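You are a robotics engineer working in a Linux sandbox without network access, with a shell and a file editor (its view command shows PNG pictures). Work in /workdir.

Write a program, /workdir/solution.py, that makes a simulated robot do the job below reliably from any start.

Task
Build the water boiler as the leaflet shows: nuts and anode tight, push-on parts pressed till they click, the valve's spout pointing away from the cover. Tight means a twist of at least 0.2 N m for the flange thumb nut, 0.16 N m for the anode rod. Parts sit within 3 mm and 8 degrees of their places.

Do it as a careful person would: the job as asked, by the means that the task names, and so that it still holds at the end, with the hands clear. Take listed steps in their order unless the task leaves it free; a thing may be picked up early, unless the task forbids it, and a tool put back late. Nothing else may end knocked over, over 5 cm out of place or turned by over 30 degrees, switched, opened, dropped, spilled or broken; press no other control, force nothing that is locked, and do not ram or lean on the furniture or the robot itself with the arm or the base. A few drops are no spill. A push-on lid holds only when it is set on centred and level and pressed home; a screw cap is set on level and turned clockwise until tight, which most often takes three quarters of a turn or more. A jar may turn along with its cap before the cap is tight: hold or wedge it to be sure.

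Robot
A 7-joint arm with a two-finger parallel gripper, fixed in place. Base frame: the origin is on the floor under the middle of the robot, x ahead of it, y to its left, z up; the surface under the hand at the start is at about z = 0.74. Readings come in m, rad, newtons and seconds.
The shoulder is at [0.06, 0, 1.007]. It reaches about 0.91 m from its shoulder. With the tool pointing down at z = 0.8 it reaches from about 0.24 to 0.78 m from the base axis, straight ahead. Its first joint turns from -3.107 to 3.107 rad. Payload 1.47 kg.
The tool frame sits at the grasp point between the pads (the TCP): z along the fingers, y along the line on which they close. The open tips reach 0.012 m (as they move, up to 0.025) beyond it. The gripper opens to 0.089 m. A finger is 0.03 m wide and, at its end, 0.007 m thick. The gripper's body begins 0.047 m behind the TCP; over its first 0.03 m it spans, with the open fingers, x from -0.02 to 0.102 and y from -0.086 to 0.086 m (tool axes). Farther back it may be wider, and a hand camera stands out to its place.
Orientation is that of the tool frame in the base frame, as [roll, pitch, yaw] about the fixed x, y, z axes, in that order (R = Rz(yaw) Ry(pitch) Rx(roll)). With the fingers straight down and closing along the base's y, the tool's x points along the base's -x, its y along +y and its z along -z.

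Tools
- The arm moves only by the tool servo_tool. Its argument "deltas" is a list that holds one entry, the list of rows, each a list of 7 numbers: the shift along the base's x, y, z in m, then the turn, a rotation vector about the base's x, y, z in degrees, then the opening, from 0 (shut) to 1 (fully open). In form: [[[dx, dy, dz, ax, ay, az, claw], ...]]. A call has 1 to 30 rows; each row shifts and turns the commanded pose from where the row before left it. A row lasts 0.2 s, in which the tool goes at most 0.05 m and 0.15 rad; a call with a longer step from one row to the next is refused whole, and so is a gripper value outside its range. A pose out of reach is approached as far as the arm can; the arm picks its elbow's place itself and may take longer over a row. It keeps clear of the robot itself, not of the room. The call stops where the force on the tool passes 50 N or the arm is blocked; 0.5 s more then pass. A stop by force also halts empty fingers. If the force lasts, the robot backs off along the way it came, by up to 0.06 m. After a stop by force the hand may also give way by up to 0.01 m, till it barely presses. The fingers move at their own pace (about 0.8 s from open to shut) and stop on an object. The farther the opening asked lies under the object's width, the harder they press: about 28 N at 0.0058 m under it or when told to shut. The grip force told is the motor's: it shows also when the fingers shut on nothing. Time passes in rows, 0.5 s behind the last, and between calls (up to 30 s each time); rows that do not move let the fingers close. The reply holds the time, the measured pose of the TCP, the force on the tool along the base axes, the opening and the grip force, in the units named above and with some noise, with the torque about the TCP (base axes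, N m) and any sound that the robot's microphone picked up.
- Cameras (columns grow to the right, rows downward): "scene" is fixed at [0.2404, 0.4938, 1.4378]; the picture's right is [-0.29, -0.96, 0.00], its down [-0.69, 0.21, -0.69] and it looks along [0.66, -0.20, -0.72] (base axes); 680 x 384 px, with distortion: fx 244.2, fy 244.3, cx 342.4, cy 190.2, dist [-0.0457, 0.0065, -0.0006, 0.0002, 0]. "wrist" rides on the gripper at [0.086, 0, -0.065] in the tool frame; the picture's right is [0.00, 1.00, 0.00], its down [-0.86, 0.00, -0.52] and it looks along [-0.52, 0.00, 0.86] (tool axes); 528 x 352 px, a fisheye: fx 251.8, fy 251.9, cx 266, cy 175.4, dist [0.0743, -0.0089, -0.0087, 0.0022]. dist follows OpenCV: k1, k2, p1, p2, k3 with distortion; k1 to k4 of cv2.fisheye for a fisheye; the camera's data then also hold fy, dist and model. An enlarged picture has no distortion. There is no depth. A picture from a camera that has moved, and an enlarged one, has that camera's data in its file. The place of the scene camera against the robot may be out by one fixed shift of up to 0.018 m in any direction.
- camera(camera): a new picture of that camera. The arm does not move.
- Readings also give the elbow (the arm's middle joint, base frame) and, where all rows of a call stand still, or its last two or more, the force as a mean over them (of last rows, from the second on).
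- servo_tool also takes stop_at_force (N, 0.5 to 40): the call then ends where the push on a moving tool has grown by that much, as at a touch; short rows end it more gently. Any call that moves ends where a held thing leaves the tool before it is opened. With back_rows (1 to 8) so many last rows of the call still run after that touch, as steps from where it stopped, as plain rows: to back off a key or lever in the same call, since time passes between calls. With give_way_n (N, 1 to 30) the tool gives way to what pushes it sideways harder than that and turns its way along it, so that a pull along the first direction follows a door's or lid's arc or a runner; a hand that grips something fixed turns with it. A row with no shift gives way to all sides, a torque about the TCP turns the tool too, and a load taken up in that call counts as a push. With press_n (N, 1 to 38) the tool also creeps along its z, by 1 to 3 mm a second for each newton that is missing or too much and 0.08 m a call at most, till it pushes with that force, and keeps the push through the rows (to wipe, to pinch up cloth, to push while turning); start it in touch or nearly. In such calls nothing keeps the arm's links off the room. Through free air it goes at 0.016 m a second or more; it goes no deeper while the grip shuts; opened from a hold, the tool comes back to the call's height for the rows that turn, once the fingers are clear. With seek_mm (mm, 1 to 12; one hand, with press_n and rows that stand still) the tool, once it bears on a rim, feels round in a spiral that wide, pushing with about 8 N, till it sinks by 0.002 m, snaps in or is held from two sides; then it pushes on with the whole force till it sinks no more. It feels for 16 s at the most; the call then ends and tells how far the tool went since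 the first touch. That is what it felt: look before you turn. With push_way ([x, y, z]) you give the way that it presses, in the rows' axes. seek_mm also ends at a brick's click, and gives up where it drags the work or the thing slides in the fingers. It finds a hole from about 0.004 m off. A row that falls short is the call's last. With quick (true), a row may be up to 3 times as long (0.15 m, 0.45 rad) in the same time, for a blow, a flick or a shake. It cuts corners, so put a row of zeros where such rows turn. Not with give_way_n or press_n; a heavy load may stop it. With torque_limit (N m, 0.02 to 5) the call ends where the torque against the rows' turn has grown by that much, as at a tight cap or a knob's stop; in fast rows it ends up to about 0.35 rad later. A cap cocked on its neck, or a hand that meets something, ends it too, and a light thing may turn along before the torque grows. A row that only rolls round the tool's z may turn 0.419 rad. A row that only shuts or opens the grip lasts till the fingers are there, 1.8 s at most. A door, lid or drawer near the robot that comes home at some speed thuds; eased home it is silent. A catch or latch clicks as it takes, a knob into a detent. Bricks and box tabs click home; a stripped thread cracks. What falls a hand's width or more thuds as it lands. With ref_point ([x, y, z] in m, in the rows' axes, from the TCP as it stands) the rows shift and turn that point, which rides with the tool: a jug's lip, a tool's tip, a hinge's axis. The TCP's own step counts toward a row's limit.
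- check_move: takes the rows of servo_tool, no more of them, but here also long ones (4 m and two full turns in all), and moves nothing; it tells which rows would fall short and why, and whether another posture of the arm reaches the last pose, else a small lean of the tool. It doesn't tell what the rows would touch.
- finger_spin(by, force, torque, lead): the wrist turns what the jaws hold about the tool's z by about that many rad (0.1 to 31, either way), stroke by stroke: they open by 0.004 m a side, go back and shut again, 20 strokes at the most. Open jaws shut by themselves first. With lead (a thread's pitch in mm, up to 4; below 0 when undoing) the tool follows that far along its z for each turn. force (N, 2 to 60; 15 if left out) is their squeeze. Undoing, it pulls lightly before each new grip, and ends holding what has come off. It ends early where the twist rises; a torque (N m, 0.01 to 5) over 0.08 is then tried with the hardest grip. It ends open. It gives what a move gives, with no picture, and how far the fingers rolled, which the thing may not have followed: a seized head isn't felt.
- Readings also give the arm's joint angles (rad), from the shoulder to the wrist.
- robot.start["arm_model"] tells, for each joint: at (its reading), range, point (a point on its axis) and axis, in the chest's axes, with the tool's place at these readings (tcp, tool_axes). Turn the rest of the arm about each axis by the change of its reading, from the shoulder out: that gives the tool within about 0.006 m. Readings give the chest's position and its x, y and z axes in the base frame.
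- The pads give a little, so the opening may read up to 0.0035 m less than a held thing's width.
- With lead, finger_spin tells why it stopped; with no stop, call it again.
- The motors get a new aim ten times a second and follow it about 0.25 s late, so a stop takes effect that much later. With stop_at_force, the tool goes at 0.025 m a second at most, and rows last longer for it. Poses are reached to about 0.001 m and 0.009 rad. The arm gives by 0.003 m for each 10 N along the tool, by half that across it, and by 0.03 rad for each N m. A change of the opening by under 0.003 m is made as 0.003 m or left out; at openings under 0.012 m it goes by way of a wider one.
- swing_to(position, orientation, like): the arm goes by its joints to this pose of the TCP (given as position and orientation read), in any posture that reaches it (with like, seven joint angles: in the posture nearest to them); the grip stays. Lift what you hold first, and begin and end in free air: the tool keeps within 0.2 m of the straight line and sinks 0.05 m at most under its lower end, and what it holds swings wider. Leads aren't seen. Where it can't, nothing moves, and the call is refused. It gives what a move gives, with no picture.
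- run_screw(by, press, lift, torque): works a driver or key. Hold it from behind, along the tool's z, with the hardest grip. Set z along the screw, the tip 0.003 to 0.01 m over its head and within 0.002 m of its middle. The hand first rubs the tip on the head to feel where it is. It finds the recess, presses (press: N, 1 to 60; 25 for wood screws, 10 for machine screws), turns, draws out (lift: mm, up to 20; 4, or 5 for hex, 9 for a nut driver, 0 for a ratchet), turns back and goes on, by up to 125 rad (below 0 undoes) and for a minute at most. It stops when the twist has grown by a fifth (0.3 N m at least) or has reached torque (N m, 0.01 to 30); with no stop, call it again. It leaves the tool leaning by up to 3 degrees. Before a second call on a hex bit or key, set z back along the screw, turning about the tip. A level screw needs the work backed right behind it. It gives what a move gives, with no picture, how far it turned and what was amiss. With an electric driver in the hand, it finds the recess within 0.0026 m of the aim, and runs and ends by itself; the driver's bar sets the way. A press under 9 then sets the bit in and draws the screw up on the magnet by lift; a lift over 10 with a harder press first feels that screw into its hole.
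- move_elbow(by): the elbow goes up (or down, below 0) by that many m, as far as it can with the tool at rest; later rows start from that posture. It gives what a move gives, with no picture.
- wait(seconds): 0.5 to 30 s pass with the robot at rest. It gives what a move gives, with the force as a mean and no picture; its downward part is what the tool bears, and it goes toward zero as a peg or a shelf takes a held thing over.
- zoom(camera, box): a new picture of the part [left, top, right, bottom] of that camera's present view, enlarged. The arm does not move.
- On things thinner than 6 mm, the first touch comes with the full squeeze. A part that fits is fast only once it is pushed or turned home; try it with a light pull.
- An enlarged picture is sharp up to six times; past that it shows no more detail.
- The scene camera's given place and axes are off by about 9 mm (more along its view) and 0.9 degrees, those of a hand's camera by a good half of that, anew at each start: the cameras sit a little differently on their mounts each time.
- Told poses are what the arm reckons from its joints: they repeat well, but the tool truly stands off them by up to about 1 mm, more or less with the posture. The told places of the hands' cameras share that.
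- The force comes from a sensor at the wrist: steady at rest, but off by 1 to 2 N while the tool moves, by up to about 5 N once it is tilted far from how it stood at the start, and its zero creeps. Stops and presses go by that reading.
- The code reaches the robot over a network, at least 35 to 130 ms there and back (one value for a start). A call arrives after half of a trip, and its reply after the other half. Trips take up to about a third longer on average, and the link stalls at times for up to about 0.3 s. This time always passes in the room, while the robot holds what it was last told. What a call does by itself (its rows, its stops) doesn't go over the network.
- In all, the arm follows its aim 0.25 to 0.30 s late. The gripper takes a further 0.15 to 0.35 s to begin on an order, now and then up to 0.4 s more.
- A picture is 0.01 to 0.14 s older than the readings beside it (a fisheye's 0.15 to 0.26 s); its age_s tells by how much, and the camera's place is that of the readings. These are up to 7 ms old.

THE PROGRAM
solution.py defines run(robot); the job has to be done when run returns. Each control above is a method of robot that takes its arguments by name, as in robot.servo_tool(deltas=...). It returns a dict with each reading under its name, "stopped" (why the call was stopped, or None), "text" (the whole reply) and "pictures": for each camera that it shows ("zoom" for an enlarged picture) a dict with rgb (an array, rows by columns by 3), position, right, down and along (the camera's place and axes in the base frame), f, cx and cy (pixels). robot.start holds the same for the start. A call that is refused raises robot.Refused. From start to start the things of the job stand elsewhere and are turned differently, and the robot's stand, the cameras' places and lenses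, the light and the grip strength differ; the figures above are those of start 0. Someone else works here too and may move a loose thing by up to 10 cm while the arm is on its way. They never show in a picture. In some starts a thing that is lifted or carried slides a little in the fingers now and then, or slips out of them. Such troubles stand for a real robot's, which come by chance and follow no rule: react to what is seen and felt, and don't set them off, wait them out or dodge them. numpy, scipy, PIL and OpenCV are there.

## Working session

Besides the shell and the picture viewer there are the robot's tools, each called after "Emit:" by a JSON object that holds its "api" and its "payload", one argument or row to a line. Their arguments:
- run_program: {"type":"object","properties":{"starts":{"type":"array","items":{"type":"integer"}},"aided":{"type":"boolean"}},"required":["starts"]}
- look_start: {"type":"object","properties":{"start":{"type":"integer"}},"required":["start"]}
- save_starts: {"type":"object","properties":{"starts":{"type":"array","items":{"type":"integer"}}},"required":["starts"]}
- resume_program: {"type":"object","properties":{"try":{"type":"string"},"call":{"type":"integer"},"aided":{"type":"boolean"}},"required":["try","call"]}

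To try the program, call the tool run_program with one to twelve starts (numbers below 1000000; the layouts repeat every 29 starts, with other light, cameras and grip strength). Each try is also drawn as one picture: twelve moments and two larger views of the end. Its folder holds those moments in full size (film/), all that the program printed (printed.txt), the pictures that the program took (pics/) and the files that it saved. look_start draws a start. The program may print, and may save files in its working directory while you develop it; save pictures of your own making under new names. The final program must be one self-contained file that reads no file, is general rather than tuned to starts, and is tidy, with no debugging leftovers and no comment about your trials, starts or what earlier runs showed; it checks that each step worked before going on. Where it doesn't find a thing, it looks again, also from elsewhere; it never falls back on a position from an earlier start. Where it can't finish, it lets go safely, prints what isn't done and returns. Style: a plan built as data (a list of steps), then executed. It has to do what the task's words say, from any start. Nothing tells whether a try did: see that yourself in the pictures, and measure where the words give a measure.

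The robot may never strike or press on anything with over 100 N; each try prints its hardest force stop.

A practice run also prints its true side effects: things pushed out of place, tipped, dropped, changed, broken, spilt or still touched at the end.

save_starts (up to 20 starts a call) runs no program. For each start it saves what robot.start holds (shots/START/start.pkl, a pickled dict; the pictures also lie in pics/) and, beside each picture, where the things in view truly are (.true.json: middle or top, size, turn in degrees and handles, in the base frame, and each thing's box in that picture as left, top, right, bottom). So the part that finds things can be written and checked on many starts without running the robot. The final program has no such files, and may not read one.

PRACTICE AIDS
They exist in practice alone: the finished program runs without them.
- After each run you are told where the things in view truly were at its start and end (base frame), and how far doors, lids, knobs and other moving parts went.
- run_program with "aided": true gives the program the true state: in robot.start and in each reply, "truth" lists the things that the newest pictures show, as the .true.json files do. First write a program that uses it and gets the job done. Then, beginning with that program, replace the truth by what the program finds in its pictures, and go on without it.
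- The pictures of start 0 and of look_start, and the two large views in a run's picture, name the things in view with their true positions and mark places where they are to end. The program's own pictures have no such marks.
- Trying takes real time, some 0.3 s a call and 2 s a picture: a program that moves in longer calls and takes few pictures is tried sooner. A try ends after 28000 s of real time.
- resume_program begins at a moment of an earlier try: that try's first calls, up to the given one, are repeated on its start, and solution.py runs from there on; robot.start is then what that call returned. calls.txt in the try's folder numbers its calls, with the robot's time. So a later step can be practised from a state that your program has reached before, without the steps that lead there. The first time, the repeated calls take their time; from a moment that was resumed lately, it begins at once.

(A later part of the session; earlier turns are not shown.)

View /workdir/runs/054_start303/film.png

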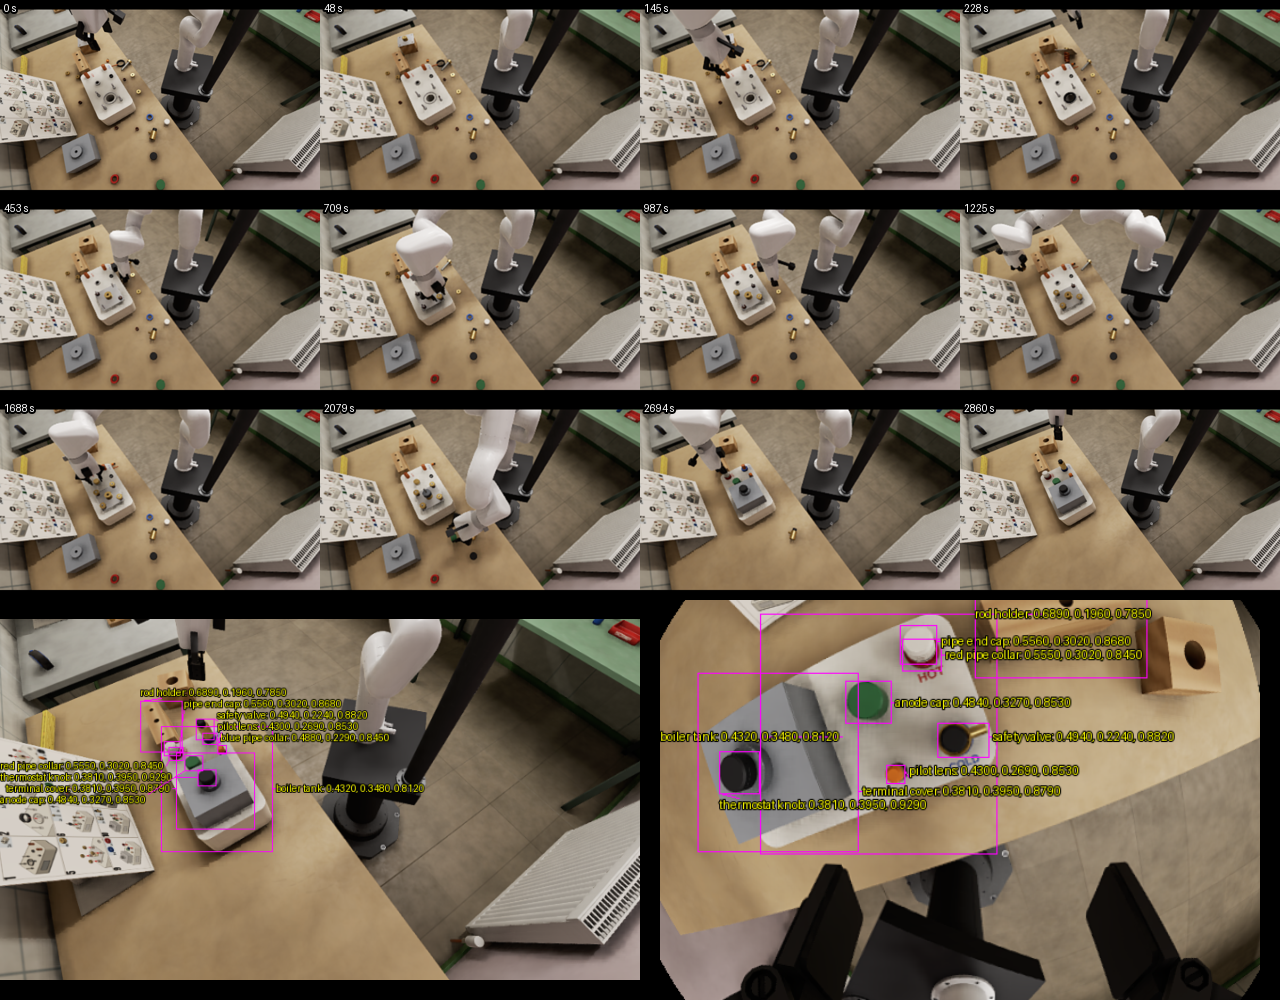

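```bash
cd /workdir && cat > /tmp/chk.py <<'E'
import numpy as np, sys
sys.path.insert(0,'/workdir')
import solution as S
# start: tank x y turn | red | blue | cover(+turn) | knob | anode cap | lens | valve(+turn) | pipe cap
T={294:[(.419,.453,-56),(.528,.379),(.445,.324),(.38,.511,-56),(.38,.511),(.464,.421),(.398,.376),(.449,.318,-57),(.528,.379)],
311:[(.429,.354,-43),(.553,.309),(.485,.235),(.378,.402,-43),(.378,.402),(.481,.334),(.427,.275),(.491,.23,-42),(.553,.309)],
295:[(.477,.067,-86),(.535,-.052),(.435,-.058),(.472,.137,-176),(.472,.137),(.5,.016),(.42,.011),(.435,-.066,-88),(.535,-.052)],
296:[(.457,.309,-52),(.573,.244),(.493,.182),(.414,.364,36),(.414,.364),(.505,.281),(.442,.231),(.499,.177,-52),(.572,.244)],
297:[(.5,.052,-95),(.538,-.074),(.439,-.064),(.507,.122,-95),(.507,.122),(.515,-.001),(.436,.006),(.439,-.072,-95),(.539,-.074)],
298:[(.602,.027,96),(.539,.142),(.638,.154),(.61,-.043,-85),(.61,-.043),(.577,.076),(.656,.085),(.638,.161,95),(.539,.142)],
299:[(.393,.362,-52),(.508,.297),(.429,.236),(.35,.417,-52),(.35,.418),(.441,.333),(.378,.284),(.434,.229,-53),(.508,.296)],
300:[(.441,-.072,21),(.537,.018),(.573,-.076),(.376,-.096,110),(.376,-.096),(.483,-.035),(.511,-.11),(.58,-.073,20),(.538,.018)],
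301:[(.434,-.014,5),(.552,.045),(.56,-.054),(.365,-.02,94),(.365,-.02),(.485,.01),(.491,-.07),(.568,-.054,6),(.552,.045)],
302:[(.506,.128,-90),(.556,.005),(.455,.006),(.507,.198,91),(.507,.198),(.526,.076),(.446,.076),(.455,-.001,-92),(.555,.005)],
303:[(.432,.348,-43),(.555,.302),(.488,.229),(.381,.395,137),(.381,.395),(.484,.327),(.43,.269),(.494,.224,-42),(.556,.302)],
318:[(.364,.358,-43),(.487,.312),(.42,.238),(.313,.405,-131),(.313,.405),(.416,.337),(.361,.278),(.426,.233,-43),(.488,.312)]}
names='red blue cover knob acap lens valve pcap'.split()
want=np.array([S.HOT_PIPE,S.COLD_PIPE,S.FLANGE,S.FLANGE,S.ANODE_BOSS,S.LAMP_HOLDER,np.array(S.COLD_PIPE)+S.SHAPES['valve'].middle[:2]*1000,S.HOT_PIPE],float)
print(want.round(1).tolist())
for s,r in T.items():
    x,y,a=r[0]; c,sn=np.cos(np.radians(a)),np.sin(np.radians(a))
    P=np.array([[c*(p[0]-x)+sn*(p[1]-y),-sn*(p[0]-x)+c*(p[1]-y)] for p in r[1:]])*1000
    e=np.linalg.norm(P-want,axis=1)
    print(s,'worst off %.1f mm (%s)'%(e.max(),names[e.argmax()]),'cover turn',(r[3][2]-a+45)%90-45,'spout',r[7][2]-a)
E
python3 /tmp/chk.py
python3 - <<'E'
from PIL import Image, ImageDraw
import glob
fs=sorted(glob.glob('/workdir/runs/05[34]_start*/film.png'))
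W=Image.new('RGB',(4*480,3*300))
for k,f in enumerate(fs):
    im=Image.open(f).convert('RGB').crop((640,600,1280,1000)).resize((480,300))
    ImageDraw.Draw(im).text((30,280),f.split('/')[-2],fill=(255,255,255))
    W.paste(im,(k%4*480,k//4*300))
W.save('/workdir/v/ends054.png'); print(len(fs))
E
```

```text
[[122.0, 50.0], [122.0, -50.0], [-70.0, 0.0], [-70.0, 0.0], [52.0, 20.0], [52.0, -60.0], [129.5, -50.0], [122.0, 50.0]]
294 worst off 1.1 mm (red) cover turn 0 spout -1
311 worst off 1.8 mm (red) cover turn 0 spout 1
295 worst off 1.2 mm (valve) cover turn 0 spout -2
296 worst off 1.9 mm (valve) cover turn -2 spout 0
297 worst off 1.3 mm (blue) cover turn 0 spout 0
298 worst off 1.2 mm (red) cover turn -1 spout -1
299 worst off 1.0 mm (blue) cover turn 0 spout -1
300 worst off 1.1 mm (cover) cover turn -1 spout -1
301 worst off 1.7 mm (red) cover turn -1 spout 1
302 worst off 1.4 mm (pcap) cover turn 1 spout -2
303 worst off 1.6 mm (valve) cover turn 0 spout 1
318 worst off 1.4 mm (valve) cover turn 2 spout 0
12
```

```bash
cd /workdir && grep -nE "open\(|pickle|np\.load|imread|imwrite|\.save\(|truth|import os|import sys|time\.sleep|TODO|debug" solution.py; echo "--- comments"; grep -nE "#" solution.py | grep -v -- "-----" | cut -c1-170; echo "--- prints"; grep -n "print(" solution.py; for d in runs/05[34]_start*; do cmp $d/solution.py solution.py; done
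```

```text
--- comments
391:# How a thing can lie: the angle of its axis from upright and its roll about that axis, in degrees.
413:# Mean brightness, yellowness and redness (see Picture.tones), then the lower triangle of their spread.
485:        odds["brass"] = np.maximum(odds["brass"], 0.4 * odds["white"])  # glare bleaches brass
671:GIVE = np.array([0.2, 0.2, 0.45]) * MM   # how far the arm yields to a newton
695:        self.limits[3, 1] += 0.08   # the elbow needs less to spare where it folds
696:        self.limits[0, 1] = 1.9     # beyond this the shoulder meets the mast
1065:    if thing.kind == "stand":                  # its colour is too like the table's to tell how it is turned
1067:    elif thing.kind == "valve" and not lies:   # the spout's edges are easily mistaken for those of its shadow
1223:    if shape.reach < 0.035:   # one picture tells distance poorly, so small parts are taken to slide downward only
1260:    disturbed: bool = False                      # whether it may have turned over unseen
1261:    misses: list = field(default_factory=list)   # tool poses at which taking it has failed
1323:        self.tank, self.mirages = self.things[0], []   # mirages: points at which a closer look found nothing
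1401:            if thing.kind not in PARTS and not thing.trust:   # it has not moved, but something lies on it
1439:    entry: float      # where the part first meets what takes it
1440:    captive: float    # from where on it cannot fall off any more
1441:    loose: float      # how far it slides without being fastened
1442:    home: float       # where it ends
1444:    torque: float = 0.0   # N m
1445:    pitch: float = 0.0    # mm
1446:    turns: int = 24       # how many turns about its axis are as good as each other
1475:HOVER = 22   # mm over the entry, where a part and its place are measured
1477:# The solids that a part is held by, if not its first one.
1479:# Height and opening at which the finger tips press on parts that have something standing in their middle.
1482:RINGS = {"gasket", "bush", "blue collar", "red collar"}   # these fit either way up
1499:    grip: np.ndarray     # the part's pose in the tool frame
1500:    target: np.ndarray   # where the part is let go
1580:                        cost += 2 * abs(closing @ self.thing.pose[:3, 0])   # the fingers keep well clear of the spout
1592:        needs_depth = thing.kind == "gasket" and self.relief.room(thing.middle, 16) < 0   # it gives once its bore is free
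1645:        self.held = self.grip = self.span = None   # the part in the fingers, its pose in the tool frame, its width
1659:        # a part that is stood up on the way may sag in the fingers
1661:        clearance += 0.02 * by_joints   # swings keep less closely to the way
1896:EASY = 7   # the cost above which a part is rather moved first than taken as it lies
1897:DROPS = (0, 0.004, 0.008, 0.012, 0.018)   # a small part that is turned over has to be let go above the table
2098:        self.pushed_on = []      # the steps that have ended with a click
2099:        self.loose = 0           # how many of their parts have popped out and could not be pressed in again
--- prints
786:            print("The arm has touched something.")
2080:                print(f"While getting clear: {trouble}.")
2388:                print(f"{name}: {trouble}.")
2402:            print(f"The {steps.pop(0).part} is in place.")
2406:    print("Not done: " + ", ".join(undone) if undone else "The boiler is built.")
```

View /workdir/v/ends054.png

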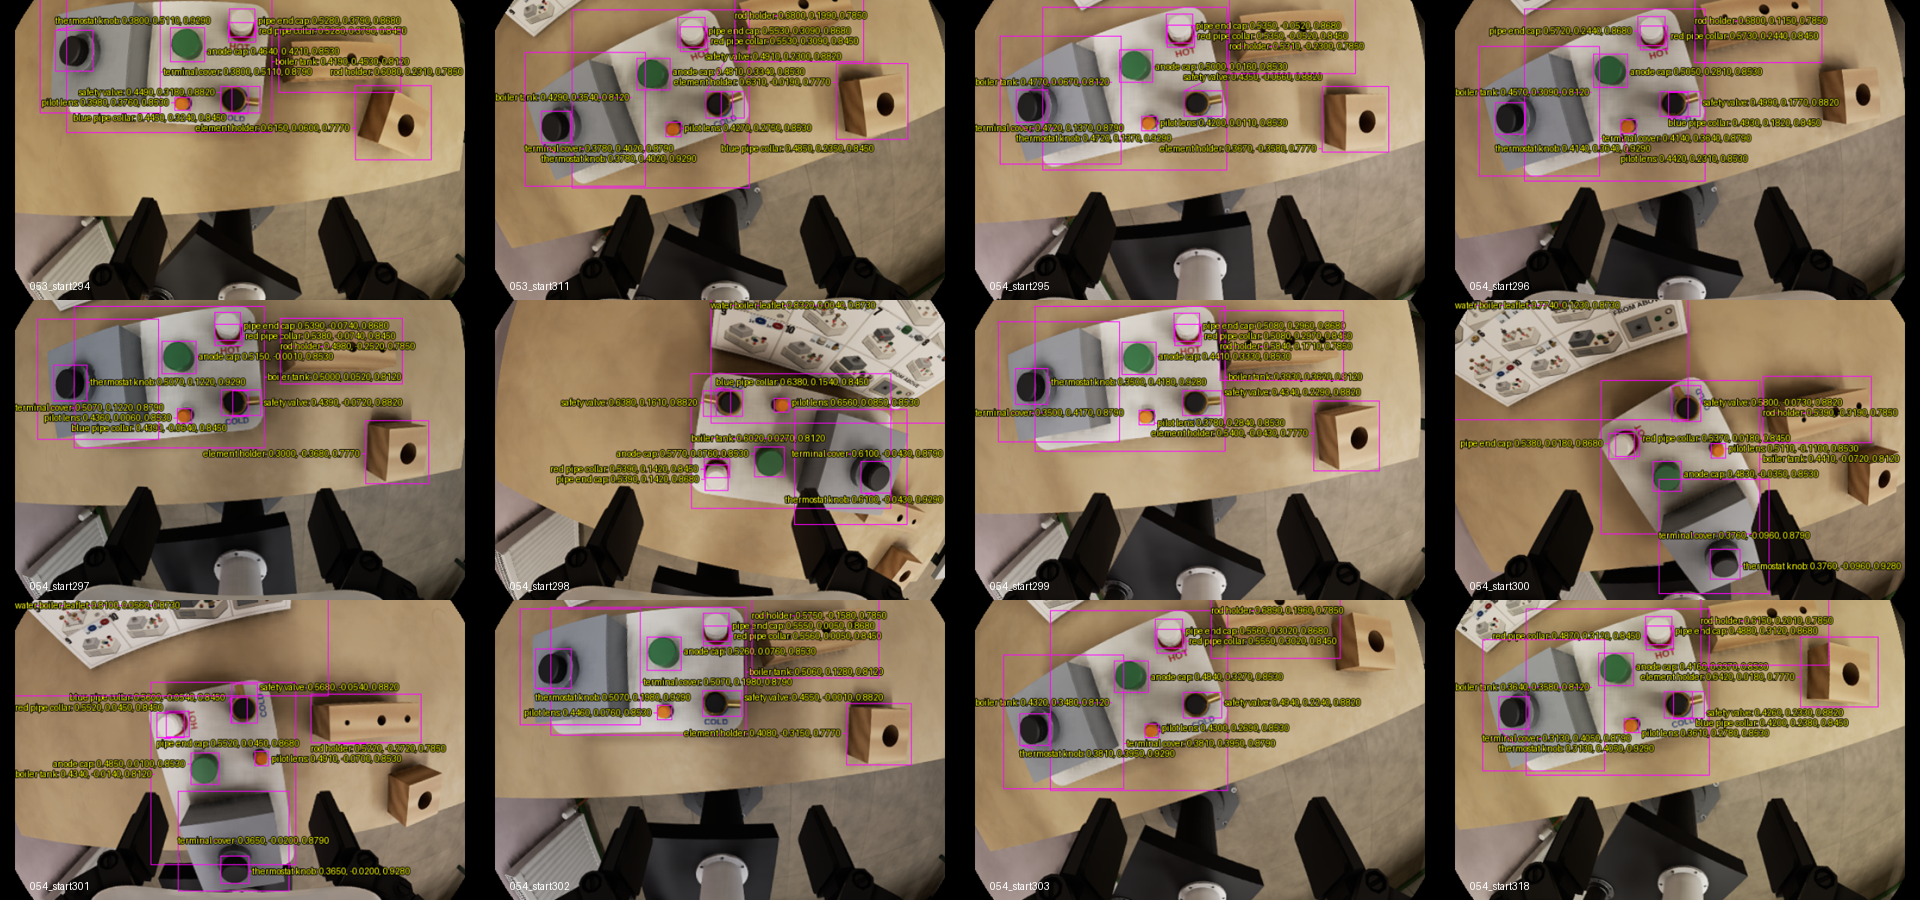

